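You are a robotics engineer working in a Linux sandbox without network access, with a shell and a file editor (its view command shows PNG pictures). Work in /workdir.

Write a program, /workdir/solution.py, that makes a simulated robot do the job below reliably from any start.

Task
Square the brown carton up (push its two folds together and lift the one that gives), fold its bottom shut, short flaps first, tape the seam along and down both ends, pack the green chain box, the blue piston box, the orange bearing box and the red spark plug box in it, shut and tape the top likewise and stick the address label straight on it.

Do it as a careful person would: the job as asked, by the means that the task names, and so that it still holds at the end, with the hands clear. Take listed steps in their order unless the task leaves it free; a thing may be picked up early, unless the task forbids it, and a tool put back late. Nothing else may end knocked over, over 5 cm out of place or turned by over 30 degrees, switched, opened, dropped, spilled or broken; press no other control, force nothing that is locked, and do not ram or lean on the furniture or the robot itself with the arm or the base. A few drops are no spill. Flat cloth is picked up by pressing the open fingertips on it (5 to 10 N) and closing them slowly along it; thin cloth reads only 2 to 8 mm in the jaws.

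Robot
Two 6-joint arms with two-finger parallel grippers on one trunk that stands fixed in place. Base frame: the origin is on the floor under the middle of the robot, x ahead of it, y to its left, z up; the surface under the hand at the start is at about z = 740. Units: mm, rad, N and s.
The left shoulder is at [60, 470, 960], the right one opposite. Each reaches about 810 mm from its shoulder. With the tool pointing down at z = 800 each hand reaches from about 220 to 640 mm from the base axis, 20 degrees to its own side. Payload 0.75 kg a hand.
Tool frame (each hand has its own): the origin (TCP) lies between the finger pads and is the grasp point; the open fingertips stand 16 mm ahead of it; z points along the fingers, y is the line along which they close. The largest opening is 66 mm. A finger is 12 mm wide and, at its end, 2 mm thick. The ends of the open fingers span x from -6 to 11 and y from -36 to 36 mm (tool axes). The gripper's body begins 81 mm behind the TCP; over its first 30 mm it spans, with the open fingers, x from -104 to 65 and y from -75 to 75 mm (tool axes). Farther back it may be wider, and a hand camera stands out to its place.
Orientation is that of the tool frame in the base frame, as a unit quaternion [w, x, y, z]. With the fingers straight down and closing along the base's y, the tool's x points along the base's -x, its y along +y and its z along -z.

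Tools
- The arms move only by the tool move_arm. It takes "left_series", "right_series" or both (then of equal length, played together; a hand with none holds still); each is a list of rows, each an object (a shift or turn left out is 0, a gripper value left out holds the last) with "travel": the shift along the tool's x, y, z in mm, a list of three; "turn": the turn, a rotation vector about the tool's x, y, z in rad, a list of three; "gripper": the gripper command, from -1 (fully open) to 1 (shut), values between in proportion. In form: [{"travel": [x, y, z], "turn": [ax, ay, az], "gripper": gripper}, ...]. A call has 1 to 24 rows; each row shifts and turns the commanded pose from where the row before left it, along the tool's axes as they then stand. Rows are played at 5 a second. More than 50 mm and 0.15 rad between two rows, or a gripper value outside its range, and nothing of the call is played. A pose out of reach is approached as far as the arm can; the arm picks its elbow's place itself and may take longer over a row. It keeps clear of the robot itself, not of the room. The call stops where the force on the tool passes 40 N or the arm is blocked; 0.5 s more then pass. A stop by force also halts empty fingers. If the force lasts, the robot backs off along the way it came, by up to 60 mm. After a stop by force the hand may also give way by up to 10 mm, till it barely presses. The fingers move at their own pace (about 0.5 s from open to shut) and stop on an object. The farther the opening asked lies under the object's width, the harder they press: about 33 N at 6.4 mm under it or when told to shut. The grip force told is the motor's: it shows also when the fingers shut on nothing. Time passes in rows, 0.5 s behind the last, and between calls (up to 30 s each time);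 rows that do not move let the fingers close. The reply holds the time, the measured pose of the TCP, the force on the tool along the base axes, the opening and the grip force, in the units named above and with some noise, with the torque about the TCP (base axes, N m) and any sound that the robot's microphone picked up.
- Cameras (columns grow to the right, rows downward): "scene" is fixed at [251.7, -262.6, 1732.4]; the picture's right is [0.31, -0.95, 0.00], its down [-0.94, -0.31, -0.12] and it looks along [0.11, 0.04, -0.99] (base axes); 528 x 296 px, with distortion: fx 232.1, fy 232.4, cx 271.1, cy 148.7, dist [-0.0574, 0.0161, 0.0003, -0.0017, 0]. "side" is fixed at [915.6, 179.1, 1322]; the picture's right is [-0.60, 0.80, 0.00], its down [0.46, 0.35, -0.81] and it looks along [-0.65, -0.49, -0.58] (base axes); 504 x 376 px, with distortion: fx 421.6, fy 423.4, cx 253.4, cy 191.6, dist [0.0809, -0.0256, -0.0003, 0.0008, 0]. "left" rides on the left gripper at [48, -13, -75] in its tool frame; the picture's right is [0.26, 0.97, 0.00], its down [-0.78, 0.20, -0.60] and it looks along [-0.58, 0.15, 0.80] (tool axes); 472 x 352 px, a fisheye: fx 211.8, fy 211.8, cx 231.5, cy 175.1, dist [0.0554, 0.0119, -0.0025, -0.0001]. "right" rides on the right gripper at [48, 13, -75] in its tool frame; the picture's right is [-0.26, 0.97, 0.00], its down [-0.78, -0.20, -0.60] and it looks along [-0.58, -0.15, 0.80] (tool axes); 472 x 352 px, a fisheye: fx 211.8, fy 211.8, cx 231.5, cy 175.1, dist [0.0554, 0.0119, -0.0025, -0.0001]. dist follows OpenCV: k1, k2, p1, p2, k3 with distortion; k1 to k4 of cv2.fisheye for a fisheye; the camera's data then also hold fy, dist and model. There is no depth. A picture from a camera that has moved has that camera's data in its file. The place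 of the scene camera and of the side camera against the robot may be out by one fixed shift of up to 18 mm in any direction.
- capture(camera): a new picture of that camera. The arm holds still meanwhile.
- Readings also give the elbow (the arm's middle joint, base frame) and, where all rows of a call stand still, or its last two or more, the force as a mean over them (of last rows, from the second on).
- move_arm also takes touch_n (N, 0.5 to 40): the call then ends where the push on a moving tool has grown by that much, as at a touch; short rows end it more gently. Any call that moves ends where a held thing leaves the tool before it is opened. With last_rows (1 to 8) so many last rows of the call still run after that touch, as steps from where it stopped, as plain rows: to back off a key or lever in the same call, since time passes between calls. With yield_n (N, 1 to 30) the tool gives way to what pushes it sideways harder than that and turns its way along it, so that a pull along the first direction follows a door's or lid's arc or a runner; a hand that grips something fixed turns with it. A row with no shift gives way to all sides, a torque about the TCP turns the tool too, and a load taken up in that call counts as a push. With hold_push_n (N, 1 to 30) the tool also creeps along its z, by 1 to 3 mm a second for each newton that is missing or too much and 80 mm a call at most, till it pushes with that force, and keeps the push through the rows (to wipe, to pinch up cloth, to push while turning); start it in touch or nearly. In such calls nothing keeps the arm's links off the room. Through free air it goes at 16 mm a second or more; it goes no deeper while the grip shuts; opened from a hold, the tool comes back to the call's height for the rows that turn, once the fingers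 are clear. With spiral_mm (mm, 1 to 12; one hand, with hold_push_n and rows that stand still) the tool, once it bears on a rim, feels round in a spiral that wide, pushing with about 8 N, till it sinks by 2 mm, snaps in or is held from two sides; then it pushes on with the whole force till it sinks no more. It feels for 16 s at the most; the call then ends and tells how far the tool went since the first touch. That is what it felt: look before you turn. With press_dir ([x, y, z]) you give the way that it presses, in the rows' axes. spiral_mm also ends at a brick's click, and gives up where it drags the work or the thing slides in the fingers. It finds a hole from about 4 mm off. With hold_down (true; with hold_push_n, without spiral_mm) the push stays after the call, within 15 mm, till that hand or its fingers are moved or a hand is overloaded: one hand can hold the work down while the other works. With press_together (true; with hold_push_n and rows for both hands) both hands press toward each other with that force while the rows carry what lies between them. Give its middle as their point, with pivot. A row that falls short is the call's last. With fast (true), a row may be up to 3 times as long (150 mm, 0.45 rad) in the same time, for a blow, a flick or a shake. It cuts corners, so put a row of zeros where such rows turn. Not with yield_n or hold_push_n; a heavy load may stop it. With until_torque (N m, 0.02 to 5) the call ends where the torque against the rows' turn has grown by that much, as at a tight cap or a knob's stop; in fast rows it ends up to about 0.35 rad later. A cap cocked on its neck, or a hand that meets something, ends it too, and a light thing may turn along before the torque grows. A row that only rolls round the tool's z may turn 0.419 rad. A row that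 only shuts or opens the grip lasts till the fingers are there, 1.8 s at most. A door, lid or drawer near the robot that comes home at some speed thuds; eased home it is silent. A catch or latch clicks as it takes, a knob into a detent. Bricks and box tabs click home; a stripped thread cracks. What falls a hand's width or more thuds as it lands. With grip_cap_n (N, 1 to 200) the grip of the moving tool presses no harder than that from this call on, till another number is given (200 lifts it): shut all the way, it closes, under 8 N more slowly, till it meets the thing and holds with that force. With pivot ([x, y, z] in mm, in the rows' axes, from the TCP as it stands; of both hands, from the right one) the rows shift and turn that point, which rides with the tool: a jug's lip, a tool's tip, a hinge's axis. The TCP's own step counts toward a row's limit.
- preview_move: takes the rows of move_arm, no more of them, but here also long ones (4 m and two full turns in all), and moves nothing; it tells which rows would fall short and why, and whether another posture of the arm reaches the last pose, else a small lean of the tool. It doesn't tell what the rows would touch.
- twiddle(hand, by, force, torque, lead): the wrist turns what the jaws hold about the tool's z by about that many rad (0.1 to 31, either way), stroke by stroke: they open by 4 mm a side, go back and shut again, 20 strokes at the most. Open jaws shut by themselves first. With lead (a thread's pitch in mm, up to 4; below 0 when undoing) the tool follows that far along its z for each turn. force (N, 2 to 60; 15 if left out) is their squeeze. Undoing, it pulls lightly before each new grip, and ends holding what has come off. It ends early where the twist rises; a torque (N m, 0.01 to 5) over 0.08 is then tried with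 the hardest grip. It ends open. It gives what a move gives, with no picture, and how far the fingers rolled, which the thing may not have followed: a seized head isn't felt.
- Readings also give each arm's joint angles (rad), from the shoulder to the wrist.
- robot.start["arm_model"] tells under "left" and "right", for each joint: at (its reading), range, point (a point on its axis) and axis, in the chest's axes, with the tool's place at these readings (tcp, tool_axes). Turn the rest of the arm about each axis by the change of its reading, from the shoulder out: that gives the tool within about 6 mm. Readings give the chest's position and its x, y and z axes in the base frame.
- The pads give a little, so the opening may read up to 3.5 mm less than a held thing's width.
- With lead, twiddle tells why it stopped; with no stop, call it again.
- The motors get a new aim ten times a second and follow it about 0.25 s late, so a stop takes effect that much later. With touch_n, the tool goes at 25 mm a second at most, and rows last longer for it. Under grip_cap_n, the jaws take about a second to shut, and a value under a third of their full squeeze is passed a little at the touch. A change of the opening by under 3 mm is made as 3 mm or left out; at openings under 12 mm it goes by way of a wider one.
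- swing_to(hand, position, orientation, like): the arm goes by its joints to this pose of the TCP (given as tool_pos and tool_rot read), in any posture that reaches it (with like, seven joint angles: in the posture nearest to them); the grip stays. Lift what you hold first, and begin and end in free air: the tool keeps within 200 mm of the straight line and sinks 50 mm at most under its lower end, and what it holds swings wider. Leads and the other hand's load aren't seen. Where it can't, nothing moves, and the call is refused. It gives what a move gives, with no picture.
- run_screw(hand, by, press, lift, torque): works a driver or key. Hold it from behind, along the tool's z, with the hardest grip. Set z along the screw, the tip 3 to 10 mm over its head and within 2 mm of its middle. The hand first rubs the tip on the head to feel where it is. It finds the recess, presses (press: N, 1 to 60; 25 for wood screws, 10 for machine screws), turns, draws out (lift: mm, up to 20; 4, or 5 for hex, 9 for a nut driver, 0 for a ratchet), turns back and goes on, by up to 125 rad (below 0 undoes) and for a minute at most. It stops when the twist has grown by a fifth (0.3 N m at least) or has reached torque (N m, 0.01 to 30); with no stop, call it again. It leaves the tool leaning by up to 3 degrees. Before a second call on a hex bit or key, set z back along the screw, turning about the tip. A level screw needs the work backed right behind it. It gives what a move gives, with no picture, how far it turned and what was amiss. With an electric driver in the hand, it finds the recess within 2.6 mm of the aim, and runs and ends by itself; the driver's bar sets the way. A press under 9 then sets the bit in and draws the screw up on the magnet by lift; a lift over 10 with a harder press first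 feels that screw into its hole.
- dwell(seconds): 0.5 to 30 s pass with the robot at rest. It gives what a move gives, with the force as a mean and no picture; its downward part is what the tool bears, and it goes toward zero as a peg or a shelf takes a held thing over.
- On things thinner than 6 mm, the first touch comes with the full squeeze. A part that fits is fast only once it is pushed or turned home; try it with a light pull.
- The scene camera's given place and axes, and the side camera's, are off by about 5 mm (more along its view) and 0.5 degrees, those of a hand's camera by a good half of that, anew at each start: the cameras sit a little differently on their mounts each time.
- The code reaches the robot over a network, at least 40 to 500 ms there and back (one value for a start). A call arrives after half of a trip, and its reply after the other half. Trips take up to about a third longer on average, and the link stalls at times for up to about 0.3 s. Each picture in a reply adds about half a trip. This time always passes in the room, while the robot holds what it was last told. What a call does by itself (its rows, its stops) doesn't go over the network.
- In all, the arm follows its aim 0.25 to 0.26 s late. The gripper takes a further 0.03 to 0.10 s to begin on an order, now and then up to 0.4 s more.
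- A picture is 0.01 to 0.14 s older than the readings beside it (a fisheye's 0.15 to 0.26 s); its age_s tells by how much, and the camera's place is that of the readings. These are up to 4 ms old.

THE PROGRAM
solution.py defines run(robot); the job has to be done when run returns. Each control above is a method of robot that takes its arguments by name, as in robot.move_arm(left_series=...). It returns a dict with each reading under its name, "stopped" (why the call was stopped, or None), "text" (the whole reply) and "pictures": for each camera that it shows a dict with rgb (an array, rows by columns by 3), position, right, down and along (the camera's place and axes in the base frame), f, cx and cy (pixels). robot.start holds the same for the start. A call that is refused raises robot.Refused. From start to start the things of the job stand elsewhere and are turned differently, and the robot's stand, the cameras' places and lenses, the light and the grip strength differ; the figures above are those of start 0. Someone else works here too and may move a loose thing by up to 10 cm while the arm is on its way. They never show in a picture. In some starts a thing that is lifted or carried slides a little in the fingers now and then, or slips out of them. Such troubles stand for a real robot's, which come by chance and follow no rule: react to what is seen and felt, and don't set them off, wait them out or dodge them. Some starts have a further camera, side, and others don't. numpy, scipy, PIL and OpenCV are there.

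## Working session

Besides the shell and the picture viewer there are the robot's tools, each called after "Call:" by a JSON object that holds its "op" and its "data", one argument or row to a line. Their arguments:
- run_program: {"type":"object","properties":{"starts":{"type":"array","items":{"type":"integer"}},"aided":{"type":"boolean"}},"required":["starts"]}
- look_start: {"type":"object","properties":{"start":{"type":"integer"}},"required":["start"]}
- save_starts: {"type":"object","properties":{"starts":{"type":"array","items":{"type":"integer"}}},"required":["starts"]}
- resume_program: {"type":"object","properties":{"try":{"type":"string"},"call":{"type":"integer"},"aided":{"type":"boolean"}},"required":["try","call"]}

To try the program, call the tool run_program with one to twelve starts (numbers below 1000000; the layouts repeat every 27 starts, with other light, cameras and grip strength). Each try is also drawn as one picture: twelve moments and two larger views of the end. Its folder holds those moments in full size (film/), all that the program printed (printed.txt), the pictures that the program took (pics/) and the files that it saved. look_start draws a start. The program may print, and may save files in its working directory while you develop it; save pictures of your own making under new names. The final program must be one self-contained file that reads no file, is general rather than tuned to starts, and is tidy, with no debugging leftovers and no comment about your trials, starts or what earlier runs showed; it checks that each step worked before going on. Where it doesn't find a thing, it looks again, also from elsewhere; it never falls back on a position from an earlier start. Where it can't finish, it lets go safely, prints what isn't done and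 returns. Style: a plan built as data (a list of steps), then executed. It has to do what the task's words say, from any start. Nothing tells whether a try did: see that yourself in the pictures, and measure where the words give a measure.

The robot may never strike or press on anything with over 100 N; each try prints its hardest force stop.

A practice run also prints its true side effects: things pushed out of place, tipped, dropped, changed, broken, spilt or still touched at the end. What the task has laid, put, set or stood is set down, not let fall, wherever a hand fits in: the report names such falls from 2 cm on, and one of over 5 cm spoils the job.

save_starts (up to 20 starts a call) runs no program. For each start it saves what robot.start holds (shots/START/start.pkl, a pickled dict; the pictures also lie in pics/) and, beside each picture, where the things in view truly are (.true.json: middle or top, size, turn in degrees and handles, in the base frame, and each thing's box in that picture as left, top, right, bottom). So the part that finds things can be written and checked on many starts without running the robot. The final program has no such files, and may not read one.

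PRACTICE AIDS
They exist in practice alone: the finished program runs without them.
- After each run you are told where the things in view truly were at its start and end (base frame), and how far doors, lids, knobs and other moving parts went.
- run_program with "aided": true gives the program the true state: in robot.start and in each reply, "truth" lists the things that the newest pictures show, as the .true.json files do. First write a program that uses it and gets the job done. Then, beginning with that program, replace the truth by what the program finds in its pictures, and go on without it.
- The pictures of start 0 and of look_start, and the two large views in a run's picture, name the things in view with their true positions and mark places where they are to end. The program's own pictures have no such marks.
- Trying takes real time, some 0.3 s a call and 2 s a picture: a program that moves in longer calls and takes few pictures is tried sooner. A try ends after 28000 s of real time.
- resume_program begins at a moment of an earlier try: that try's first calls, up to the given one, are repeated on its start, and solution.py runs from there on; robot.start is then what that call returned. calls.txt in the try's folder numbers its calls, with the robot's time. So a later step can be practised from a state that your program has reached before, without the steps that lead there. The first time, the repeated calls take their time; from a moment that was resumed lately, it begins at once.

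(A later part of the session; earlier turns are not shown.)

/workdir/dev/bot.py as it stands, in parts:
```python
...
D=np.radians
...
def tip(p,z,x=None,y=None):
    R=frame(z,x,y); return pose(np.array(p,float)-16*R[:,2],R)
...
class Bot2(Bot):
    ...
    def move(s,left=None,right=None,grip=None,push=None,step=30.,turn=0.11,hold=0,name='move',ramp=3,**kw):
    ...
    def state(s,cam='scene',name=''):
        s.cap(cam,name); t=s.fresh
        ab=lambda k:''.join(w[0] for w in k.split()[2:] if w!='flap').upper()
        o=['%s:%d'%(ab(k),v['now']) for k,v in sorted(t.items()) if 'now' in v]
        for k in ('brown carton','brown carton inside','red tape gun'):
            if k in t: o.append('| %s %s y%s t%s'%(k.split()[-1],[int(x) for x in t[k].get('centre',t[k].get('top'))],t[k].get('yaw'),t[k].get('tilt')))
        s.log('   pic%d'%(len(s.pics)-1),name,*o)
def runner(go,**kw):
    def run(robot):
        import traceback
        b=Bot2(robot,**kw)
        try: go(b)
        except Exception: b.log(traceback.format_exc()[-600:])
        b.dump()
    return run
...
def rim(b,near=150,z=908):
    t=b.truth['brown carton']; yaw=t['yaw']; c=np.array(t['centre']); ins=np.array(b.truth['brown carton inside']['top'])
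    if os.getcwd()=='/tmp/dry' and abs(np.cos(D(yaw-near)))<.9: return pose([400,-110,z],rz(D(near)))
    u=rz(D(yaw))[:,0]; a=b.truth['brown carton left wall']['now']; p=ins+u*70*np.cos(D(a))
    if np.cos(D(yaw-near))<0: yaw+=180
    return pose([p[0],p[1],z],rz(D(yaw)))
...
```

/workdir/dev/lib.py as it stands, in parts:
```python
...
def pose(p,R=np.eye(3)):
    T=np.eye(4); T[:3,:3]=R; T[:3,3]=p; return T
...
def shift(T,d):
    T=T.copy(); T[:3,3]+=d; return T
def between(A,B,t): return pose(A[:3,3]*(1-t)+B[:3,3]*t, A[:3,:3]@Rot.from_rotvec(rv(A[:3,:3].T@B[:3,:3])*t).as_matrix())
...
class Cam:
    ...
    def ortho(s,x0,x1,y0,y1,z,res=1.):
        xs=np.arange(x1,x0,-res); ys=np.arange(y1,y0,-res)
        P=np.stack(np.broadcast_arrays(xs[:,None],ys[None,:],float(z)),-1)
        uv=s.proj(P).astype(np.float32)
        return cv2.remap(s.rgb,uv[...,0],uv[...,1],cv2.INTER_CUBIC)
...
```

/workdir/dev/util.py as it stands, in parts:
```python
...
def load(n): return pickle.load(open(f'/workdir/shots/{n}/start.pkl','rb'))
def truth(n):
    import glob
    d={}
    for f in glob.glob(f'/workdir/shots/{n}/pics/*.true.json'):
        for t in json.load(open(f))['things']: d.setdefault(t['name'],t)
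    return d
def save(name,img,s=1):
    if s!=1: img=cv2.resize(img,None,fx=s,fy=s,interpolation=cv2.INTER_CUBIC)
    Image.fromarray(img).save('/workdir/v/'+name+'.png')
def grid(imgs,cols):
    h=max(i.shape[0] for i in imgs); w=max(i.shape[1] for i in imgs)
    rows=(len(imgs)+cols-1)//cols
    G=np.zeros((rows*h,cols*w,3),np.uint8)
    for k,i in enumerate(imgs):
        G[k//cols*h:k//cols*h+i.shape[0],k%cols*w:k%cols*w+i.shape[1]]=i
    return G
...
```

Call:
{"op": "resume_program", "data": {
  "try": "039_start19",
  "call": 157,
  "aided": true
}}

```text
start 19: the program ran to its end; ended at 452 s after 62 calls; force stops 0; side effects: carton is still touched; carton back top is still touched; carton right is still touched; carton front bottom is still touched; picture: runs/041_start19/film.png
truly, at the start (base frame, mm): brown carton middle [405.0, -80.0, 742.0], turned -90.0 degrees; green chain box middle [299.0, 87.0, 751.0], turned -84.0 degrees; brown carton inside top [360.0, -80.0, 813.0], turned -90.0 degrees; blue piston box middle [319.0, 219.0, 761.0], turned 156.0 degrees; orange bearing box middle [482.0, 279.0, 750.0], turned -90.0 degrees; red spark plug box middle [361.0, 304.0, 752.0], turned 171.0 degrees; address label middle [550.0, 220.0, 815.0], turned -90.0 degrees; brown carton left bottom flap middle [323.0, -50.0, 748.0], turned to 0.0 degrees (shut 90.0, open 0.0); brown carton front bottom flap middle [319.0, -80.0, 742.0], turned to 0.0 degrees (shut 90.0, open 0.0); brown carton left wall middle [405.0, -50.0, 748.0], turned to 2.0 degrees (shut 90.0, open 0.0); brown carton back bottom flap middle [319.0, -220.0, 751.0], turned to 0.0 degrees (shut 90.0, open 0.0); brown carton left top flap middle [487.0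, -50.0, 748.0], turned to 0.0 degrees (shut 90.0, open 0.0); brown carton back wall middle [405.0, -220.0, 751.0], turned to 178.0 degrees (shut 90.0, open 0.0); brown carton front top flap middle [491.0, -80.0, 742.0], turned to 0.0 degrees (shut 90.0, open 0.0); brown carton back top flap middle [491.0, -220.0, 751.0], turned to 0.0 degrees (shut 90.0, open 0.0); label feeder middle [576.0, 220.0, 777.0], turned -90.0 degrees
truly, at the end (base frame, mm): brown carton middle [252.0, -171.0, 854.0], turned -39.0 degrees; green chain box middle [299.0, 87.0, 751.0], turned -84.0 degrees; brown carton inside top [294.0, -118.0, 904.0], turned -39.0 degrees; blue piston box middle [319.0, 219.0, 761.0], turned 156.0 degrees; orange bearing box middle [482.0, 279.0, 750.0], turned -90.0 degrees; red spark plug box middle [361.0, 304.0, 752.0], turned 171.0 degrees; address label middle [550.0, 220.0, 815.0], turned -90.0 degrees; brown carton back top flap middle [347.0, -54.0, 780.0], turned to -0.4 degrees (shut 90.0, open 0.0); brown carton right wall middle [376.0, -179.0, 860.0], turned to 89.7 degrees (shut 90.0, open 0.0); brown carton back wall middle [342.0, -60.0, 866.0], turned to 90.3 degrees (shut 90.0, open 0.0); brown carton right top flap middle [389.0, -181.0, 780.0], turned to -17.8 degrees (shut 90.0, open 0.0); brown carton right bottom flap middle [346.0, -160.0, 907.0], turned to 89.8 degrees (shut 90.0, open 0.0); brown carton back bottom flap middle [317.0, -91.0, 914.0], turned to 90.1 degrees (shut 90.0, open 0.0); brown carton front bottom flap middle [271.0, -147.0, 907.0], turned to 90.2 degrees (shut 90.0, open 0.0); brown carton left top flap middle [222.0, -46.0, 778.0], turned to 1.4 degrees (shut 90.0, open 0.0); brown carton left bottom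 flap middle [243.0, -77.0, 907.0], turned to 89.8 degrees (shut 90.0, open 0.0)
truly, parts that move: brown carton left bottom flap turns from 90 (shut) to 0 (open) degrees: 0 at the start, 0 to 90 on the way, 89.8 at the end; brown carton front bottom flap turns from 90 (shut) to 0 (open) degrees: 0 at the start, 0 to 90.4 on the way, 90.2 at the end; brown carton left wall turns from 90 (shut) to 0 (open) degrees: 2 at the start, 2 to 89.7 on the way, 89.7 at the end; brown carton back bottom flap turns from 90 (shut) to 0 (open) degrees: 0 at the start, 0 to 90.3 on the way, 90.1 at the end; brown carton left top flap turns from 90 (shut) to 0 (open) degrees: 0 at the start, -0.5 to 1.4 on the way, 1.4 at the end; brown carton back wall turns from 90 (shut) to 0 (open) degrees: 178 at the start, 90.3 to 178 on the way, 90.3 at the end; brown carton front top flap turns from 90 (shut) to 0 (open) degrees: 0 at the start, 0 to 22.9 on the way, 22.9 at the end; brown carton back top flap turns from 90 (shut) to 0 (open) degrees: 0 at the start, -1.2 to 0.7 on the way, -0.4 at the end
```

```bash
cd /workdir; dev/s 75 "cam=['left','side'],cols=4,s=0.8" | sed 's/BB:90 //; s/BW:90 FB:90 //; s/LB:90.*| carton/carton/; s/| gun.*//'
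```

```text
/workdir/runs/041_start19
   pic0  BT:0 carton [346, -173, 861] y-39.0 t90 | inside [392, -117, 906] y-39.0 tNone 
#159 329s/154 move R tip [ 312  -25 1118] e[ 3 -2  4] F[ -1 -11  -4] w21.9 heard: rip
      roller [77. -4. 16.] twist -4.2 c [ 4. -4.  7.]
#161 334s/168 move R tip [ 235   37 1070] e[ 0  0 -3] F[  1 -16  -6] w22.2 heard: rip
      roller [92. -0. 12.] twist -0.6 c [ 1. -0.  7.]
#163 338s/179 move R tip [ 185   75 1017] e[-5  1 -3] F[  3 -20  -5] w21.9
      roller [117.  -2.   3.] twist -3.0 c [ 2. -3.  5.]
#165 340s/187 move R tip [171  88 986] e[ 0  0 -6] F[  5 -24  -4] w21.9
      roller [122.  -4.  -6.] twist -3.4 c [ 3. -3.  3.]
#167 343s/194 move R tip [176  85 967] e[  1   0 -11] F[-7 27 -7] w22.5
      roller [119.  -5. -31.] twist -5.7 c [ 4. -6.  3.]
#169 345s/201 move R tip [181  83 962] e[  7  -2 -11] F[-8 12 -4] w22.8 heard: snap, rip
      roller [118.  -4. -41.] twist -7.6 c [ 3. -9.  4.]
#171 347s/208 move R tip [183  83 951] e[ 8 -3 -1] F[-6 -1  0] w22.8
      roller [116.  -6. -52.] twist -7.7 c [ 3. -9.  4.]
#173 350s/216 move R tip [183  83 931] e[ 9 -2 -2] F[-5 -4  0] w22.8
      roller [116.  -7. -72.] twist -7.4 c [ 3. -8.  4.]
#175 354s/228 move R tip [221  55 994] e[14 -4 -5] F[-1 21 -5] w22.8
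      roller [121.  -5. -70.] twist -8.7 c [  4. -10.   5.]
#177 357s/238 move R tip [ 257   25 1038] e[ 9 -1 -1] F[-1 18 -2] w22.8
      roller [133.  -7. -60.] twist -8.4 c [ 6. -9.  5.]
#179 360s/245 move R tip [ 264   13 1040] e[-2  2 -1] F[ 2 17 -1] w22.8
      roller [157.  -3. -66.] twist -8.7 c [  6. -10.   5.]
#181 363s/253 move R tip [ 245   28 1042] e[-1  1  0] F[ -1 -15  -8] w22.8
      roller [180.  -3. -65.] twist -8.4 c [ 7. -9.  5.]
#183 366s/262 move R tip [ 248   22 1151] e[-4 -1  1] F[ -3 -12 -11] w22.8 heard: snap
#184 368s/266 move L tip [466 -74 963] e[ 2  2 -1] F[ 0  0 -6] w0.0
#185 370s/270 move L tip [ 469   73 1002] e[ 5 -1 -2] F[14 -9 -1] w0.0
#186 373s/275 move R tip [ 404 -102 1193] e[ 2 -3 -1] F[ -9 -11 -15] w22.5
#187 379s/287 swing R tip [ 481 -351 1057] e[-1 -1 -3] F[12  4  0] w21.9
#188 382s/295 swing R tip [ 432 -478  983] e[-2  0  0] F[11 -1 -2] w21.9
#189 385s/302 move R tip [ 437 -479  867] e[ 2 -2  3] F[1 0 3] w21.9
#190 388s/312 move R tip [ 382 -488  754] e[ 3 -1  2] F[-10   1  14] w21.9
#191 391s/317 move R tip [ 381 -488  754] e[ 3 -1  2] F[ 0 -1  1] w66.0
#192 393s/321 move R tip [ 378 -487  952] e[0 0 0] F[ 0 -1 -6] w66.0
#193 399s/330 swing L tip [273  -3 930] e[ 0  0 -2] F[ 8 -8 -4] w0.0
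#194 400s/332 swing L tip [272  -3 930] e[-1  1 -2] F[ 8 -8 -3] w0.0
#196 403s/337 move L tip [275  96 981] e[ 1 -1 -1] F[ 6 -5 -3] w0.0
   pic14  BT:0 carton [350, -178, 861] y-37.0 t90 | inside [394, -121, 906] y-37.0 tNone 
#198 409s/348 swing R tip [ 376 -316  924] e[-1  2  0] F[8 3 0] w60.0
#199 414s/354 swing R tip [ 327 -214  916] e[ 1 -1  1] F[7 5 0] w60.0
#200 418s/361 swing L tip [464 -31 907] e[ 1 -1  2] F[-11  10   2] w0.0
#201 421s/365 move L tip [440 -63 857] e[ 2 -1  2] F[-11  11   3] w0.0 R tip [ 349 -181  854] e[-1  0 -1] F[-6 -8  0] w60.0
#202 423s/369 move L tip [443 -64 857] e[ 4 -2  2] F[ 4 11  2] w0.0 R tip [ 348 -180  853] e[-1  0 -2] F[-11 -12   1] w60.0
   pic15  BT:0 FT:1 carton [349, -179, 861] y-38.0 t90 | inside [393, -122, 906] y-38.0 tNone
#204 426s/376 move L tip [438 -65 913] e[-1 -2 -2] F[ 6  9 -7] w0.0 R tip [ 347 -182  913] e[-3 -1 -2] F[ -6 -10  -9] w60.0
   pic16  BT:0 FT:1 LB:89 LW:89 RB:89 RW:89 | carton [346, -180, 910] y-37.0 t87 | inside [388, -124, 958] y-37.0 tNone
   pic17  BT:0 FT:1 LB:89 LW:89 RB:89 RW:89 | carton [346, -180, 910] y-37.0 t87 | inside [388, -124, 959] y-37.0 tNone
#207 430s/386 move L tip [383 -23 927] e[-17 -17   2] F[  9 -11  -4] w0.0 R tip [ 388 -138  928] e[-12  16   2] F[-9 -3  0] w60.0
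   pic18  BT:0 FT:1 LB:89 LW:89 RB:89 RT:-1 RW:89 | carton [338, -189, 861] y-25.0 t90
   pic19  BT:0 FT:1 LB:89 LW:89 RB:89 RW:89 | carton [338, -189, 861] y-25.0 t90 | inside [368, -124, 906] y-25.0 tNone
#210 437s/399 move L tip [383 -23 929] e[-17 -17   3] F[ 8 -8 -3] w0.0 R tip [ 405 -148  958] e[ 5  6 32] F[10 -5 19] w54.9
   pic20  BT:-1 LB:89 LW:89 RB:93 RT:-27 RW:89 | carton [273, -187, 850] y-27.0 t85 | inside [304, -127, 900] y-27.0 tNone
   pic21  BT:-1 LB:89 LW:89 RB:93 RT:-27 RW:89 | carton [273, -187, 850] y-27.0 t85 | inside [304, -127, 900] y-27.0 tNone
#213 443s/416 move L tip [382 -23 929] e[-18 -16   4] F[ 5 -5 -3] w0.0 R tip [ 401 -144  935] e[ 0 10 10] F[-2 -3  2] w58.5
   pic22  BT:-1 FT:14 LB:89 RB:89 RT:-13 RW:89 | carton [245, -161, 894] y-29.0 t89 | inside [261, -89, 935] y-29.0 tNone
   pic23  BT:-1 FT:14 LB:89 RB:89 RT:-13 RW:89 | carton [246, -160, 894] y-29.0 t89 | inside [262, -88, 934] y-29.0 tNone
#216 448s/429 move L tip [386 -84 856] e[-35 -26   7] F[-8 10  3] w0.0 R tip [ 407 -216  878] e[ 45 -24  28] F[ 24 -14  11] w54.3
   pic24  BT:0 LB:89 LW:89 RB:89 RT:-13 RW:89 | carton [247, -175, 865] y-39.0 t85 | inside [284, -118, 915] y-39.0 tNone
   pic25  BT:0 LB:89 LW:89 RB:89 RT:-13 RW:89 | carton [247, -175, 865] y-39.0 t85 | inside [284, -118, 915] y-39.0 tNone
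#219 451s/439 move L tip [386 -82 804] e[-35 -24   5] F[ 4 -4 -6] w0.0 R tip [ 420 -219  840] e[ 57 -27  40] F[-1 -2 -2] w59.1 stopped in row 6 (right hand): the arm was blocked (hand on something outside); the commanded
y", line 119, in run
    try: go(b)
         ~~^^^
  File "solution.py", line 32, in go
    b.move(left=[L(k[0]) for k in part],right=[R(*k) for k in part],push={'left':w*10,'right':-w*10},ramp=12,step=12,hold=1); b.state('side'); b.state()
    ~~~~~~^^^^^^^^^^^^^^^^^^^^^^^^^^^^^^^^^^^^^^^^^^^^^^^^^^^^^^^^^^^^^^^^^^^^^^^^^^^^^^^^^^^^^^^^^^^^^^^^^^^^^^^^^^^^^^^^^^
  File "/workdir/dev/bot.py", line 105, in move
    if r['stopped'] or 'out of reach' in r['text']: raise RuntimeError('stopped')
                                                    ^^^^^^^^^^^^^^^^^^^^^^^^^^^^^
RuntimeError: stopped

02:07:02
```

View /workdir/v/a.png

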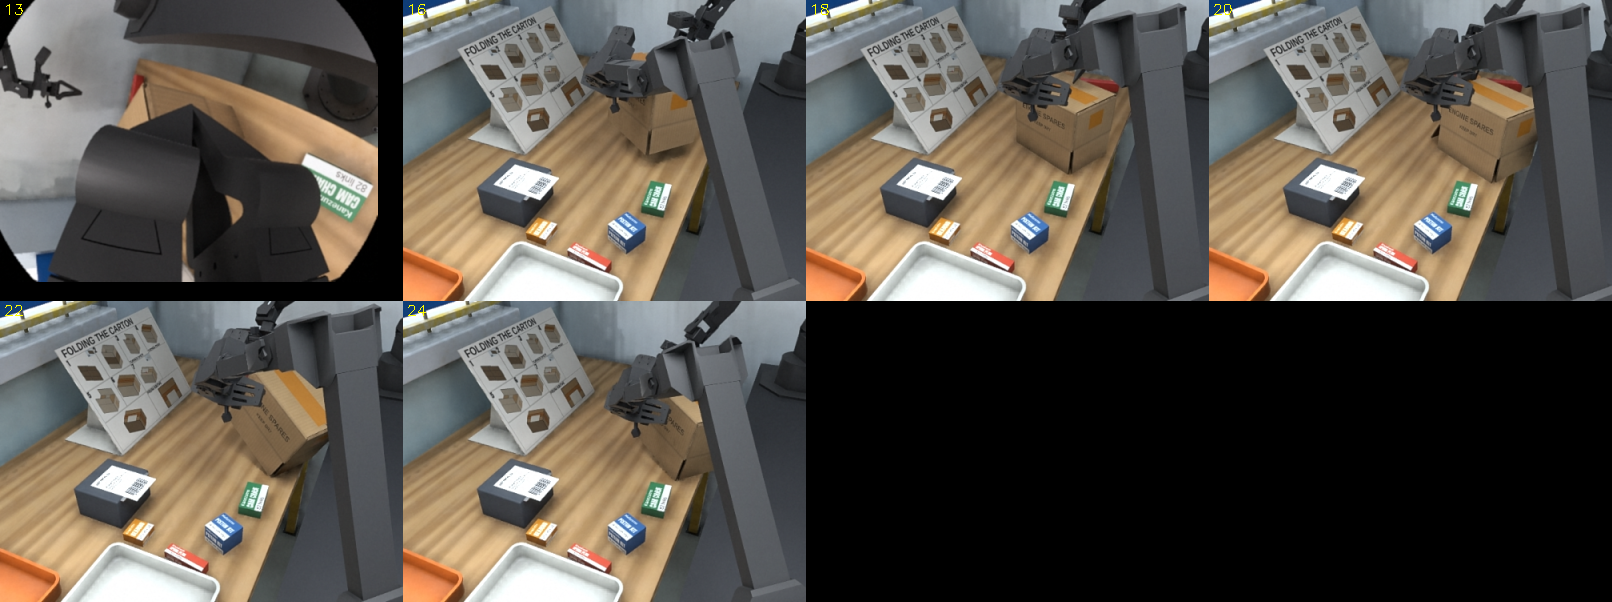

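```bash
cd /workdir
python3 - <<'E'
s='''import sys; sys.path.insert(0,'/workdir/dev')
from bot import *
def go(b):
    b.state(); A=shift(rim(b),-Z*53); S=pose([400,-80,925],rz(D(180))); E=pose([391,-125,799],rz(D(155))); F=17
    az=rz(D(90))[:,0]
    L=lambda C,d=0:tip((C@[0,-74-d,0,1])[:3],-az*np.sin(D(52))-Z*np.cos(D(52)),x=az)
    def R(C,th,al,d=0):
        Q=ry(D(-th)); al=D(al); return C@tip([0,74+d,0],Q@(-Y*np.cos(al)-Z*np.sin(al)),y=Q@X)
    ks=[(shift(A,Z*30),0,62)]+[(between(shift(A,Z*60),S,k),0,62-17*k) for k in (0,.25,.5,.75,1)]+[(S,th,45*np.cos(D(th))) for th in range(15,181,15)]+[(between(S,shift(E,Z*50),k),180,-45-5*k) for k in (.25,.5,.75,1)]+[(E,180,-50)]
    w=A[:3,1]; b.move(push={'left':w*F,'right':-w*F},hold=4); b.state()
    for part in [ks[:2],ks[1:2]]+[ks[i:i+1] for i in (2,3,4,5)]+[ks[i:i+2] for i in range(6,22,2)]+[ks[22:]]:
        w=part[-1][0][:3,1]
        b.move(left=[L(k[0]) for k in part],right=[R(*k) for k in part],push={'left':w*F,'right':-w*F},ramp=4,step=10,hold=1); b.state()
        if abs(b.truth['brown carton']['centre'][2]-part[-1][0][2,3])>40: break
    b.state('side')
    b.move(push={'left':w*0,'right':w*0},hold=3); b.state(); b.log(b.fresh)
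run=runner(go,start=19,resume=('041_start19',202))
'''
open('solution.py','w').write(s)
E
python3 dev/dry.py 4 | cut -c1-150
```

```text
#209 6s/0 move L tip [440 -70 947] e[ 1 -5 31] F[0 0 0] w0.0 R tip [ 352 -174  933] e[ 4  6 18] F[0 0 0] w0.0 
   pic4  BB:90 BT:0 BW:90 FB:90 FT:1 LB:90 LT:0 LW:89 RB:90 RT:-1 RW:89 | carton [349, -179, 861] y-38.0 t90 | inside [393, -122, 906] y-38.0 tNone | 
{'brown carton': {'name': 'brown carton', 'centre': [349.0, -179.0, 861.0], 'size': [200.0, 101.0, 4.0], 'yaw': -38.0, 'tilt': 90, 'foot_top_z': [811.
```

Call:
{"op": "resume_program", "data": {
  "try": "041_start19",
  "call": 202,
  "aided": true
}}

```text
start 19: the program ran to its end; ended at 426 s after 2 calls; force stops 0; side effects: carton is still touched; carton back is still touched; picture: runs/042_start19/film.png
truly, at the start (base frame, mm): brown carton middle [405.0, -80.0, 742.0], turned -90.0 degrees; green chain box middle [299.0, 87.0, 751.0], turned -84.0 degrees; brown carton inside top [360.0, -80.0, 813.0], turned -90.0 degrees; blue piston box middle [319.0, 219.0, 761.0], turned 156.0 degrees; orange bearing box middle [482.0, 279.0, 750.0], turned -90.0 degrees; red spark plug box middle [361.0, 304.0, 752.0], turned 171.0 degrees; address label middle [550.0, 220.0, 815.0], turned -90.0 degrees; brown carton left bottom flap middle [323.0, -50.0, 748.0], turned to 0.0 degrees (shut 90.0, open 0.0); brown carton front bottom flap middle [319.0, -80.0, 742.0], turned to 0.0 degrees (shut 90.0, open 0.0); brown carton left wall middle [405.0, -50.0, 748.0], turned to 2.0 degrees (shut 90.0, open 0.0); brown carton back bottom flap middle [319.0, -220.0, 751.0], turned to 0.0 degrees (shut 90.0, open 0.0); brown carton left top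 flap middle [487.0, -50.0, 748.0], turned to 0.0 degrees (shut 90.0, open 0.0); brown carton back wall middle [405.0, -220.0, 751.0], turned to 178.0 degrees (shut 90.0, open 0.0); brown carton front top flap middle [491.0, -80.0, 742.0], turned to 0.0 degrees (shut 90.0, open 0.0); brown carton back top flap middle [491.0, -220.0, 751.0], turned to 0.0 degrees (shut 90.0, open 0.0); label feeder middle [576.0, 220.0, 777.0], turned -90.0 degrees
truly, at the end (base frame, mm): brown carton middle [349.0, -180.0, 861.0], turned -37.0 degrees; green chain box middle [299.0, 87.0, 751.0], turned -84.0 degrees; brown carton inside top [393.0, -123.0, 906.0], turned -37.0 degrees; blue piston box middle [319.0, 219.0, 761.0], turned 156.0 degrees; orange bearing box middle [482.0, 279.0, 750.0], turned -90.0 degrees; red spark plug box middle [361.0, 304.0, 752.0], turned 171.0 degrees; address label middle [550.0, 220.0, 815.0], turned -90.0 degrees; brown carton back wall middle [437.0, -66.0, 861.0], turned to 90.3 degrees (shut 90.0, open 0.0); brown carton front bottom flap middle [371.0, -152.0, 912.0], turned to 90.2 degrees (shut 90.0, open 0.0); brown carton back bottom flap middle [415.0, -95.0, 912.0], turned to 90.3 degrees (shut 90.0, open 0.0); brown carton front top flap middle [349.0, -180.0, 775.0], turned to 0.7 degrees (shut 90.0, open 0.0); brown carton back top flap middle [437.0, -67.0, 775.0], turned to 0.6 degrees (shut 90.0, open 0.0); brown carton left bottom flap middle [341.0, -83.0, 908.0], turned to 90.0 degrees (shut 90.0, open 0.0); brown carton right bottom flap middle [446.0, -163.0, 908.0], turned to 90.0 degrees (shut 90.0, open 0.0); brown carton left wall middle [312.0, -61.0, 861.0], turned to 89.7 degrees (shut 90.0, open 0.0); brown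 carton right wall middle [474.0, -185.0, 861.0], turned to 89.7 degrees (shut 90.0, open 0.0)
truly, parts that move: brown carton left bottom flap turns from 90 (shut) to 0 (open) degrees: 0 at the start, 0 to 90 on the way, 90 at the end; brown carton front bottom flap turns from 90 (shut) to 0 (open) degrees: 0 at the start, 0 to 90.3 on the way, 90.2 at the end; brown carton left wall turns from 90 (shut) to 0 (open) degrees: 2 at the start, 2 to 89.7 on the way, 89.7 at the end; brown carton back bottom flap turns from 90 (shut) to 0 (open) degrees: 0 at the start, 0 to 90.3 on the way, 90.3 at the end; brown carton left top flap turns from 90 (shut) to 0 (open) degrees: 0 at the start, -0.4 to 0 on the way, -0.4 at the end; brown carton back wall turns from 90 (shut) to 0 (open) degrees: 178 at the start, 90.3 to 178 on the way, 90.3 at the end; brown carton front top flap turns from 90 (shut) to 0 (open) degrees: 0 at the start, 0 to 0.7 on the way, 0.7 at the end; brown carton back top flap turns from 90 (shut) to 0 (open) degrees: 0 at the start, 0 to 0.7 on the way, 0.6 at the end
```

```bash
cd /workdir; dev/l 45 | sed 's/BB:90.*| carton/carton/; s/| gun.*//'
```

```text
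/workdir/runs/042_start19
   pic0  carton [349, -180, 861] y-37.0 t90 | inside [393, -123, 906] y-37.0 tNone
#204 426s/223 move L tip [440 -64 857] e[ 1 -2  2] F[-1 24  2] w0.0 R tip [ 346 -180  853] e[-3  0 -2] F[-15 -15   0] w60.0 stopped in row 5 (left hand): the arm was blocked; the commanded pose is now the measured one
Traceback (most recent call last):
  File "/workdir/dev/bot.py", line 119, in run
    try: go(b)
         ~~^^^
  File "solution.py", line 10, in go
    w=A[:3,1]; b.move(push={'left':w*F,'right':-w*F},hold=4); b.state()
               ~~~~~~^^^^^^^^^^^^^^^^^^^^^^^^^^^^^^^^^^^^^^^
  File "/workdir/dev/bot.py", line 105, in move
    if r['stopped'] or 'out of reach' in r['text']: raise RuntimeError('stopped')
                                                    ^^^^^^^^^^^^^^^^^^^^^^^^^^^^^
RuntimeError: stopped

02:15:38
```

```bash
cd /workdir; sed -i 's/F=17/F=10/; s/for part in \[ks\[:2\],ks\[1:2\]\]/for part in [ks[:1],ks[1:2],ks[1:2]]/' solution.py; sed -i "s/\[-600:\]/[-200:]/" dev/bot.py
```

```text
(no output)
```

Call:
{"op": "resume_program", "data": {
  "try": "041_start19",
  "call": 202,
  "aided": true
}}

```text
start 19: the program ran to its end; ended at 435 s after 10 calls; force stops 0; side effects: none; picture: runs/043_start19/film.png
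truly, at the start (base frame, mm): brown carton middle [405.0, -80.0, 742.0], turned -90.0 degrees; green chain box middle [299.0, 87.0, 751.0], turned -84.0 degrees; brown carton inside top [360.0, -80.0, 813.0], turned -90.0 degrees; blue piston box middle [319.0, 219.0, 761.0], turned 156.0 degrees; orange bearing box middle [482.0, 279.0, 750.0], turned -90.0 degrees; red spark plug box middle [361.0, 304.0, 752.0], turned 171.0 degrees; address label middle [550.0, 220.0, 815.0], turned -90.0 degrees; brown carton left bottom flap middle [323.0, -50.0, 748.0], turned to 0.0 degrees (shut 90.0, open 0.0); brown carton front bottom flap middle [319.0, -80.0, 742.0], turned to 0.0 degrees (shut 90.0, open 0.0); brown carton left wall middle [405.0, -50.0, 748.0], turned to 2.0 degrees (shut 90.0, open 0.0); brown carton back bottom flap middle [319.0, -220.0, 751.0], turned to 0.0 degrees (shut 90.0, open 0.0); brown carton left top flap middle [487.0, -50.0, 748.0], turned to 0.0 degrees (shut 90.0, open 0.0); brown carton back wall middle [405.0, -220.0, 751.0], turned to 178.0 degrees (shut 90.0, open 0.0); brown carton front top flap middle [491.0, -80.0, 742.0], turned to 0.0 degrees (shut 90.0, open 0.0); brown carton back top flap middle [491.0, -220.0, 751.0], turned to 0.0 degrees (shut 90.0, open 0.0); label feeder middle [576.0, 220.0, 777.0], turned -90.0 degrees
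truly, at the end (base frame, mm): brown carton middle [316.0, -216.0, 861.0], turned -32.0 degrees; green chain box middle [299.0, 87.0, 751.0], turned -84.0 degrees; brown carton inside top [354.0, -155.0, 906.0], turned -32.0 degrees; blue piston box middle [319.0, 219.0, 761.0], turned 156.0 degrees; orange bearing box middle [482.0, 279.0, 750.0], turned -90.0 degrees; red spark plug box middle [361.0, 304.0, 752.0], turned 171.0 degrees; address label middle [550.0, 220.0, 815.0], turned -90.0 degrees; brown carton front bottom flap middle [335.0, -186.0, 912.0], turned to 90.2 degrees (shut 90.0, open 0.0); brown carton right bottom flap middle [411.0, -190.0, 908.0], turned to 89.9 degrees (shut 90.0, open 0.0); brown carton back bottom flap middle [374.0, -125.0, 912.0], turned to 90.2 degrees (shut 90.0, open 0.0); brown carton left bottom flap middle [298.0, -121.0, 908.0], turned to 89.9 degrees (shut 90.0, open 0.0); brown carton back wall middle [393.0, -95.0, 861.0], turned to 90.3 degrees (shut 90.0, open 0.0); brown carton right wall middle [441.0, -209.0, 861.0], turned to 89.7 degrees (shut 90.0, open 0.0); brown carton left wall middle [268.0, -102.0, 861.0], turned to 89.7 degrees (shut 90.0, open 0.0); brown carton front top flap middle [317.0, -216.0, 775.0], turned to 1.5 degrees (shut 90.0, open 0.0); brown carton back top flap middle [393.0, -95.0, 775.0], turned to 0.5 degrees (shut 90.0, open 0.0)
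truly, parts that move: brown carton left bottom flap turns from 90 (shut) to 0 (open) degrees: 0 at the start, 0 to 90 on the way, 89.9 at the end; brown carton front bottom flap turns from 90 (shut) to 0 (open) degrees: 0 at the start, 0 to 90.2 on the way, 90.2 at the end; brown carton left wall turns from 90 (shut) to 0 (open) degrees: 2 at the start, 2 to 89.7 on the way, 89.7 at the end; brown carton back bottom flap turns from 90 (shut) to 0 (open) degrees: 0 at the start, 0 to 90.3 on the way, 90.2 at the end; brown carton left top flap turns from 90 (shut) to 0 (open) degrees: 0 at the start, 0 to 0 on the way, 0 at the end; brown carton back wall turns from 90 (shut) to 0 (open) degrees: 178 at the start, 90.3 to 178 on the way, 90.3 at the end; brown carton front top flap turns from 90 (shut) to 0 (open) degrees: 0 at the start, 0 to 1.5 on the way, 1.5 at the end; brown carton back top flap turns from 90 (shut) to 0 (open) degrees: 0 at the start, 0 to 0.6 on the way, 0.5 at the end
```

```bash
cd /workdir; dev/l 45 | sed 's/BB:90.*| carton/carton/; s/| gun.*//'
```

```text
/workdir/runs/043_start19
   pic0  carton [349, -180, 861] y-37.0 t90 | inside [393, -123, 906] y-37.0 tNone
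#204 426s/11 move L tip [441 -63 857] e[ 2 -1  2] F[-3 18  2] w0.0 R tip [ 349 -181  854] e[ 0 -1 -1] F[-10 -13   0] w60.0
   pic1  carton [350, -180, 861] y-37.0 t90 | inside [393, -123, 906] y-37.0 tNone
#206 429s/19 move L tip [440 -65 883] e[ 2 -1 -2] F[ 6  8 -7] w0.0 R tip [ 348 -183  884] e[ 0  0 -1] F[-6 -8 -8] w60.0
   pic2  carton [349, -182, 884] y-37.0 t89 | inside [392, -125, 930] y-37.0 tNone
#208 431s/26 move L tip [427 -73 918] e[-10  -9   3] F[ 6  3 -6] w0.0 R tip [ 350 -180  919] e[1 2 4] F[-4 -5 -4] w60.0
   pic3  carton [316, -216, 861] y-32.0 t90 | inside [354, -155, 906] y-32.0 tNone
   pic4  carton [316, -216, 861] y-32.0 t90 | inside [354, -155, 906] y-32.0 tNone
#211 434s/34 move L tip [438 -68 920] e[ 0 -4  5] F[ 7 -6 -3] w0.0 R tip [ 353 -180  923] e[4 2 8] F[ 0 -2 -2] w60.0
   pic5  carton [316, -216, 861] y-32.0 t90 | inside [354, -155, 906] y-32.0 tNone
{'brown carton': {'name': 'brown carton', 'centre': [316.0, -216.0, 861.0], 'size': [200.0, 101.0, 4.0], 'yaw': -32.0, 'tilt': 90, 'foot_top_z': [811.0, 912.0]}, 'green chain box': {'name': 'green chain box', 'centre': [
02:18:39
```

```bash
cd /workdir; ls runs/043_start19/film; python3 - <<'E'
import sys; sys.path.insert(0,'dev')
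from util import *
fs=sorted(glob.glob('runs/043_start19/film/*.png'))[-6:]
ims=[np.array(Image.open(f).convert('RGB')) for f in fs]; print(ims[0].shape)
save('a',grid([cv2.resize(i[60:260,180:420],None,fx=2,fy=2,interpolation=cv2.INTER_CUBIC) for i in ims],3))
E
```

```text
00_421s.png
01_424s.png
02_424s.png
03_426s.png
04_426s.png
05_429s.png
06_429s.png
07_432s.png
08_432s.png
09_435s.png
10_435s.png
11_435s.png
(400, 640, 3)
```

View /workdir/v/a.png

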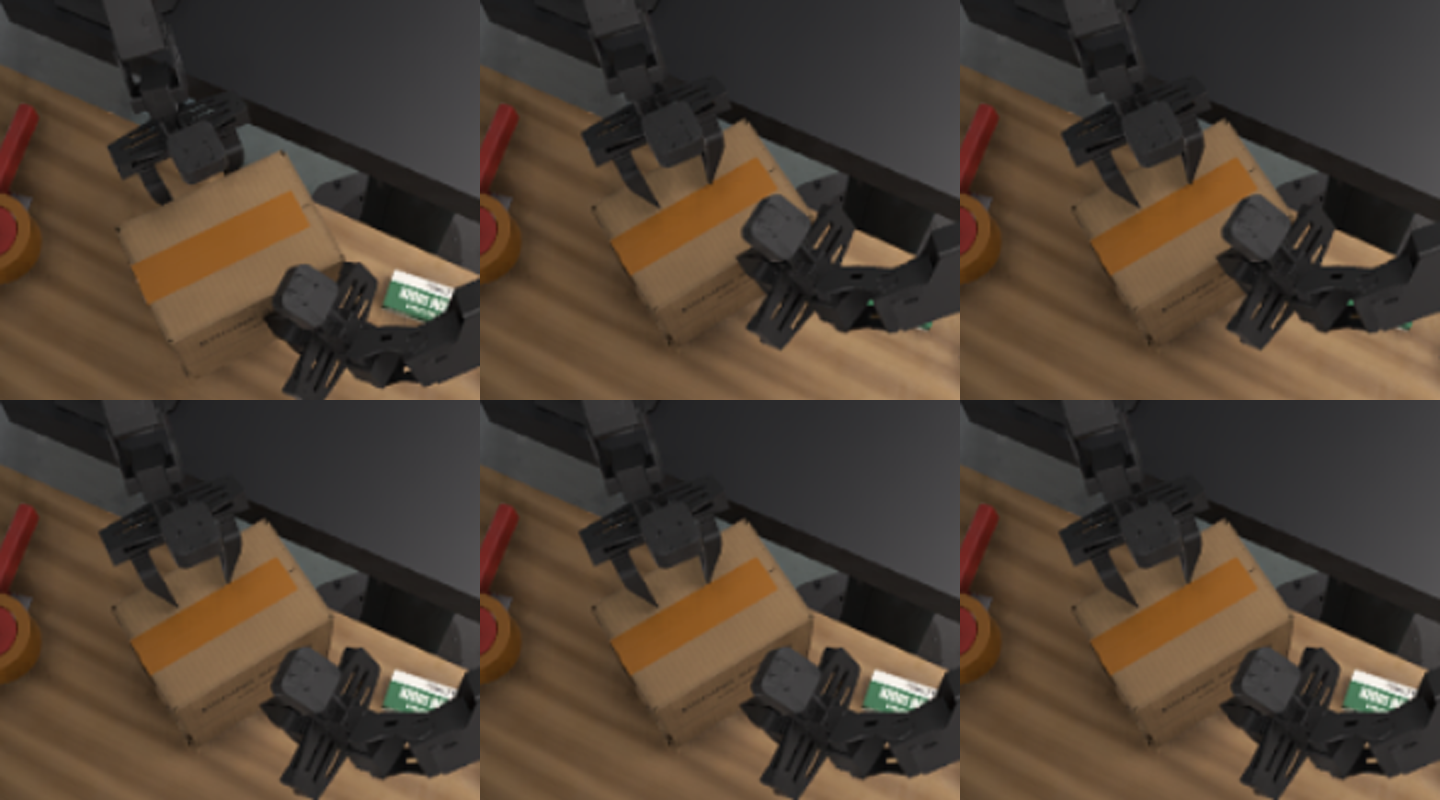

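```bash
cd /workdir; python3 - <<'E'
s='''import sys; sys.path.insert(0,'/workdir/dev')
from bot import *
def go(b):
    b.state(); A0=shift(rim(b),-Z*62); A=pose([400,-110,846],rz(D(170))); S=pose([400,-100,925],rz(D(175))); E=pose([391,-125,808],rz(D(160))); F=10
    az=rz(D(90))[:,0]
    L=lambda C,d=0:tip((C@[0,-74-d,0,1])[:3],-az*np.sin(D(55))-Z*np.cos(D(55)),x=az)
    def R(C,th,al,d=0):
        Q=ry(D(-th)); al=D(al); return C@tip([0,74+d,0],Q@(-Y*np.cos(al)-Z*np.sin(al)),y=Q@X)
    def do(part,F):
        w=part[-1][0][:3,1]
        b.move(left=[L(k[0]) for k in part],right=[R(*k) for k in part],push={'left':w*F,'right':-w*F},ramp=4,step=10,hold=1); b.state()
    do([(between(A0,A,k),0,62) for k in (.25,.5,.75,1)],6)
    do([(A,0,45),(A,0,30)],3); do([(A,0,30)],F)
    ks=[(shift(A,Z*30),0,30),(shift(A,Z*60),0,30),(S,0,30)]+[(S,th,30*np.cos(D(th))) for th in range(15,181,15)]+[(between(S,shift(E,Z*50),k),180,-30-5*k) for k in (.5,1)]+[(E,180,-35)]
    for part in [ks[i:i+1] for i in (0,1,2)]+[ks[i:i+2] for i in range(3,17,2)]+[ks[17:]]:
        do(part,F)
        if abs(b.truth['brown carton']['centre'][2]-part[-1][0][2,3])>40: return
    b.state('side')
    b.move(push={'left':Z*0,'right':Z*0},hold=3); b.state(); b.log(b.fresh)
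run=runner(go,start=19,resume=('041_start19',202))
'''
open('solution.py','w').write(s)
E
sed 's/>40: return/>400: return/' solution.py > /tmp/s.py; cp solution.py /tmp/keep.py; cp /tmp/s.py solution.py; python3 dev/dry.py 6 | cut -c1-150; cp /tmp/keep.py solution.py
```

```text
   pic14  BB:90 BT:0 BW:90 FB:90 FT:1 LB:90 LT:0 LW:89 RB:90 RT:-1 RW:89 | carton [349, -179, 861] y-38.0 t90 | inside [393, -122, 906] y-38.0 tNone |
   pic15  BB:90 BT:0 BW:90 FB:90 FT:1 LB:90 LT:0 LW:89 RB:90 RT:-1 RW:89 | carton [349, -179, 861] y-38.0 t90 | inside [393, -122, 906] y-38.0 tNone |
#233 33s/0 move L tip [420 -63 823] e[ 3 -7 15] F[0 0 0] w0.0 R tip [ 370 -190  813] e[5 5 5] F[0 0 0] w0.0 
   pic16  BB:90 BT:0 BW:90 FB:90 FT:1 LB:90 LT:0 LW:89 RB:90 RT:-1 RW:89 | carton [349, -179, 861] y-38.0 t90 | inside [393, -122, 906] y-38.0 tNone |
{'brown carton': {'name': 'brown carton', 'centre': [349.0, -179.0, 861.0], 'size': [200.0, 101.0, 4.0], 'yaw': -38.0, 'tilt': 90, 'foot_top_z': [811.
```

Call:
{"op": "resume_program", "data": {
  "try": "041_start19",
  "call": 202,
  "aided": true
}}

```text
start 19: the program ran to its end; ended at 468 s after 32 calls; force stops 0; side effects: carton is still touched; carton back is still touched; picture: runs/044_start19/film.png
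truly, at the start (base frame, mm): brown carton middle [405.0, -80.0, 742.0], turned -90.0 degrees; green chain box middle [299.0, 87.0, 751.0], turned -84.0 degrees; brown carton inside top [360.0, -80.0, 813.0], turned -90.0 degrees; blue piston box middle [319.0, 219.0, 761.0], turned 156.0 degrees; orange bearing box middle [482.0, 279.0, 750.0], turned -90.0 degrees; red spark plug box middle [361.0, 304.0, 752.0], turned 171.0 degrees; address label middle [550.0, 220.0, 815.0], turned -90.0 degrees; brown carton left bottom flap middle [323.0, -50.0, 748.0], turned to 0.0 degrees (shut 90.0, open 0.0); brown carton front bottom flap middle [319.0, -80.0, 742.0], turned to 0.0 degrees (shut 90.0, open 0.0); brown carton left wall middle [405.0, -50.0, 748.0], turned to 2.0 degrees (shut 90.0, open 0.0); brown carton back bottom flap middle [319.0, -220.0, 751.0], turned to 0.0 degrees (shut 90.0, open 0.0); brown carton left top flap middle [487.0, -50.0, 748.0], turned to 0.0 degrees (shut 90.0, open 0.0); brown carton back wall middle [405.0, -220.0, 751.0], turned to 178.0 degrees (shut 90.0, open 0.0); brown carton front top flap middle [491.0, -80.0, 742.0], turned to 0.0 degrees (shut 90.0, open 0.0); brown carton back top flap middle [491.0, -220.0, 751.0], turned to 0.0 degrees (shut 90.0, open 0.0); label feeder middle [576.0, 220.0, 777.0], turned -90.0 degrees
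truly, at the end (base frame, mm): brown carton middle [364.0, -186.0, 792.0], turned 159.0 degrees; green chain box middle [299.0, 87.0, 751.0], turned -84.0 degrees; brown carton inside top [390.0, -119.0, 748.0], turned 159.0 degrees; blue piston box middle [319.0, 219.0, 761.0], turned 156.0 degrees; orange bearing box middle [482.0, 279.0, 750.0], turned -90.0 degrees; red spark plug box middle [361.0, 304.0, 752.0], turned 171.0 degrees; address label middle [550.0, 220.0, 815.0], turned -90.0 degrees; brown carton back wall middle [415.0, -52.0, 794.0], turned to 90.3 degrees (shut 90.0, open 0.0); brown carton back top flap middle [415.0, -53.0, 880.0], turned to 0.6 degrees (shut 90.0, open 0.0); brown carton front top flap middle [363.0, -187.0, 879.0], turned to 0.4 degrees (shut 90.0, open 0.0); brown carton back bottom flap middle [403.0, -85.0, 743.0], turned to 89.9 degrees (shut 90.0, open 0.0); brown carton front bottom flap middle [377.0, -153.0, 742.0], turned to 90.1 degrees (shut 90.0, open 0.0); brown carton left bottom flap middle [451.0, -143.0, 746.0], turned to 89.8 degrees (shut 90.0, open 0.0); brown carton right bottom flap middle [328.0, -95.0, 746.0], turned to 89.8 degrees (shut 90.0, open 0.0); brown carton left wall middle [484.0, -156.0, 793.0], turned to 89.7 degrees (shut 90.0, open 0.0); brown carton right wall middle [295.0, -82.0, 793.0], turned to 89.7 degrees (shut 90.0, open 0.0)
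truly, parts that move: brown carton left bottom flap turns from 90 (shut) to 0 (open) degrees: 0 at the start, 0 to 90 on the way, 89.8 at the end; brown carton front bottom flap turns from 90 (shut) to 0 (open) degrees: 0 at the start, 0 to 90.2 on the way, 90.1 at the end; brown carton left wall turns from 90 (shut) to 0 (open) degrees: 2 at the start, 2 to 89.7 on the way, 89.7 at the end; brown carton back bottom flap turns from 90 (shut) to 0 (open) degrees: 0 at the start, 0 to 90.3 on the way, 89.9 at the end; brown carton left top flap turns from 90 (shut) to 0 (open) degrees: 0 at the start, -0.4 to 0 on the way, -0.4 at the end; brown carton back wall turns from 90 (shut) to 0 (open) degrees: 178 at the start, 90.3 to 178 on the way, 90.3 at the end; brown carton front top flap turns from 90 (shut) to 0 (open) degrees: 0 at the start, 0 to 1.1 on the way, 0.4 at the end; brown carton back top flap turns from 90 (shut) to 0 (open) degrees: 0 at the start, 0 to 0.6 on the way, 0.6 at the end
```

```bash
cd /workdir; dev/l 45 | sed 's/BB:90.*| carton/carton/; s/| gun.*//'
```

```text
/workdir/runs/044_start19
   pic0  carton [349, -180, 861] y-37.0 t90 | inside [393, -123, 906] y-37.0 tNone
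#204 427s/14 move L tip [416 -35 844] e[ 3  2 -2] F[13 -4 -6] w0.0 R tip [ 386 -182  846] e[-1  1  0] F[-10  -9   1] w60.0
   pic1  carton [388, -179, 861] y-10.0 t90 | inside [401, -109, 906] y-10.0 tNone
#206 430s/23 move L tip [413 -36 844] e[ 0  1 -2] F[ 6 -1 -5] w0.0 R tip [ 385 -182  843] e[-2  1 -3] F[ 2 -1  5] w60.3
   pic2  carton [388, -180, 862] y-10.0 t90 | inside [400, -110, 906] y-10.0 tNone
#208 432s/28 move L tip [413 -36 844] e[ 0  1 -2] F[ 8  4 -4] w0.0 R tip [ 384 -181  843] e[-3  2 -3] F[-3 -8  5] w60.3
   pic3  carton [387, -180, 861] y-10.0 t90 | inside [400, -110, 907] y-10.0 tNone
#210 434s/35 move L tip [415 -37 874] e[ 2  0 -2] F[ 1 10 -7] w0.0 R tip [ 386 -183  873] e[-1  0 -2] F[ -5 -10  -8] w60.0
   pic4  carton [389, -181, 892] y-10.0 t90 | inside [400, -110, 936] y-10.0 tNone
#212 437s/41 move L tip [414 -37 905] e[ 1  0 -1] F[ 3  7 -7] w0.0 R tip [ 386 -182  905] e[-1  1 -1] F[-4 -7 -8] w60.0
   pic5  carton [389, -181, 924] y-10.0 t91 | inside [400, -109, 968] y-10.0 tNone
#214 439s/48 move L tip [408 -25 923] e[ 1  1 -2] F[11  0 -4] w0.0 R tip [ 391 -173  922] e[-2  1 -3] F[-10  -9   1] w60.0
   pic6  carton [394, -171, 940] y-5.0 t90 | inside [400, -99, 985] y-5.0 tNone
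#216 442s/55 move L tip [408 -24 922] e[ 1  2 -3] F[ 9  2 -4] w0.0 R tip [ 389 -172  922] e[-4  2 -3] F[-10 -11   1] w60.0
   pic7  carton [402, -170, 935] y-5.0 t89 | inside [430, -102, 975] y-5.0 tNone
#218 446s/62 move L tip [409 -23 922] e[ 3  4 -2] F[ 9  2 -3] w0.0 R tip [ 387 -170  923] e[-6  4 -2] F[-2 -8  4] w60.0
   pic8  carton [404, -169, 927] y-4.0 t89 | inside [451, -103, 951] y-4.0 tNone 
#220 449s/70 move L tip [409 -22 922] e[ 3  4 -3] F[ 8  3 -4] w0.0 R tip [ 391 -170  927] e[-3  3  2] F[ 6 -8 -5] w60.3
   pic9  carton [408, -170, 920] y31.0 t89 | inside [459, -102, 922] y31.0 tNone 
#222 452s/78 move L tip [408 -23 923] e[ 2  3 -2] F[ 7  4 -4] w0.0 R tip [ 394 -174  927] e[0 0 2] F[ 7 -7 -6] w60.3
   pic10  carton [405, -169, 910] y173.0 t88
#224 455s/85 move L tip [407 -23 922] e[ 0  3 -3] F[ 5  4 -4] w0.0 R tip [ 396 -175  926] e[ 2 -1  1] F[ -1 -13  -7] w60.3
   pic11  carton [398, -168, 903] y174.0 t88
#226 458s/93 move L tip [408 -23 923] e[ 1  3 -2] F[ 6  5 -3] w0.0 R tip [ 396 -175  923] e[ 2 -1 -2] F[ -9 -10   0] w60.3
   pic12  carton [386, -166, 900] y174.0 t87 | inside [395, -92, 860] y174.0 tNone
#228 462s/102 move L tip [419 -54 859] e[3 1 1] F[-6 19  3] w0.0 R tip [ 368 -197  855] e[ 2 -3 -3] F[  0 -11   5] w60.3
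   pic13  carton [361, -187, 832] y159.0 t84 | inside [389, -117, 794] y159.0 tNone
#230 464s/110 move L tip [423 -52 808] e[6 3 0] F[-5 20  6] w0.0 R tip [ 371 -194  810] e[5 0 2] F[-10 -15  12] w60.0
   pic14  BB:89 BT:0 BW:90 FB:90 FT:0 LB:89 LW:89 RB:89 RW:89 | carton [363, -186, 792] y159.0 t89 | inside [389, -119, 749] y159.0 tNone
   pic15  BB:89 BT:0 BW:90 FB:90 FT:0 LB:89 LW:89 RB:89 RW:89 | carton [363, -186, 792] y159.0 t89 | inside [389, -119, 749] y159.0 tNone
#233 468s/118 move L tip [424 -52 807] e[ 8  4 -1] F[-6 10  4] w0.0 R tip [ 372 -194  807] e[ 6  0 -1] F[-2 -4  7] w60.0
   pic16  BB:89 BT:0 BW:90 FB:90 FT:0 LB:89 LW:89 RB:89 RW:89 | carton [364, -186, 792] y159.0 t89 | inside [390, -119, 748] y159.0 tNone
{'brown carton': {'name': 'brown carton', 'centre': [364.0, -186.0, 792.0], 'size': [200.0, 101.0, 4.0], 'yaw': 159.0, 'tilt': 89, 'foot_top_z': [742.0, 843.0]}, 'green chain box': {'name': 'green chain box', 'centre': [
02:23:32
```

```bash
cd /workdir; cp solution.py dev/exp_flip.py
python3 - <<'E'
import sys; sys.path.insert(0,'dev')
from util import *; from vis import *
ims=[]
for n in range(27):
    st=load(n); tr=truth(n); c=Cam(st['pictures']['scene']); r=3.5
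    im=c.ortho(100,900,-750,650,740,r).copy()
    px=lambda p:(int((650-p[1])/r),int((900-p[0])/r))
    for s in (1,-1): cv2.circle(im,px((60,470*s)),int(595/r),(0,255,0),1)
    for k,t in tr.items():
        if k.endswith(' box') or k in('label feeder','red tape gun','brown carton'):
            T=pose(t['centre'],rz(np.radians(t['yaw']))); a,b=np.array(t['size'][:2])/2; q=np.array([[-a,-b],[a,-b],[a,b],[-a,b]])
            if k=='brown carton': q=np.array([[-100,-120],[240,-120],[240,120],[-100,120]])
            cv2.polylines(im,[np.array([px((T@[*p,0,1])[:2]) for p in q])],True,(255,0,255),1)
    cv2.putText(im,str(n),(3,18),0,0.7,(255,255,0),2); ims.append(im)
save('a',grid(ims[:28],4))
E
```

```text
(no output)
```

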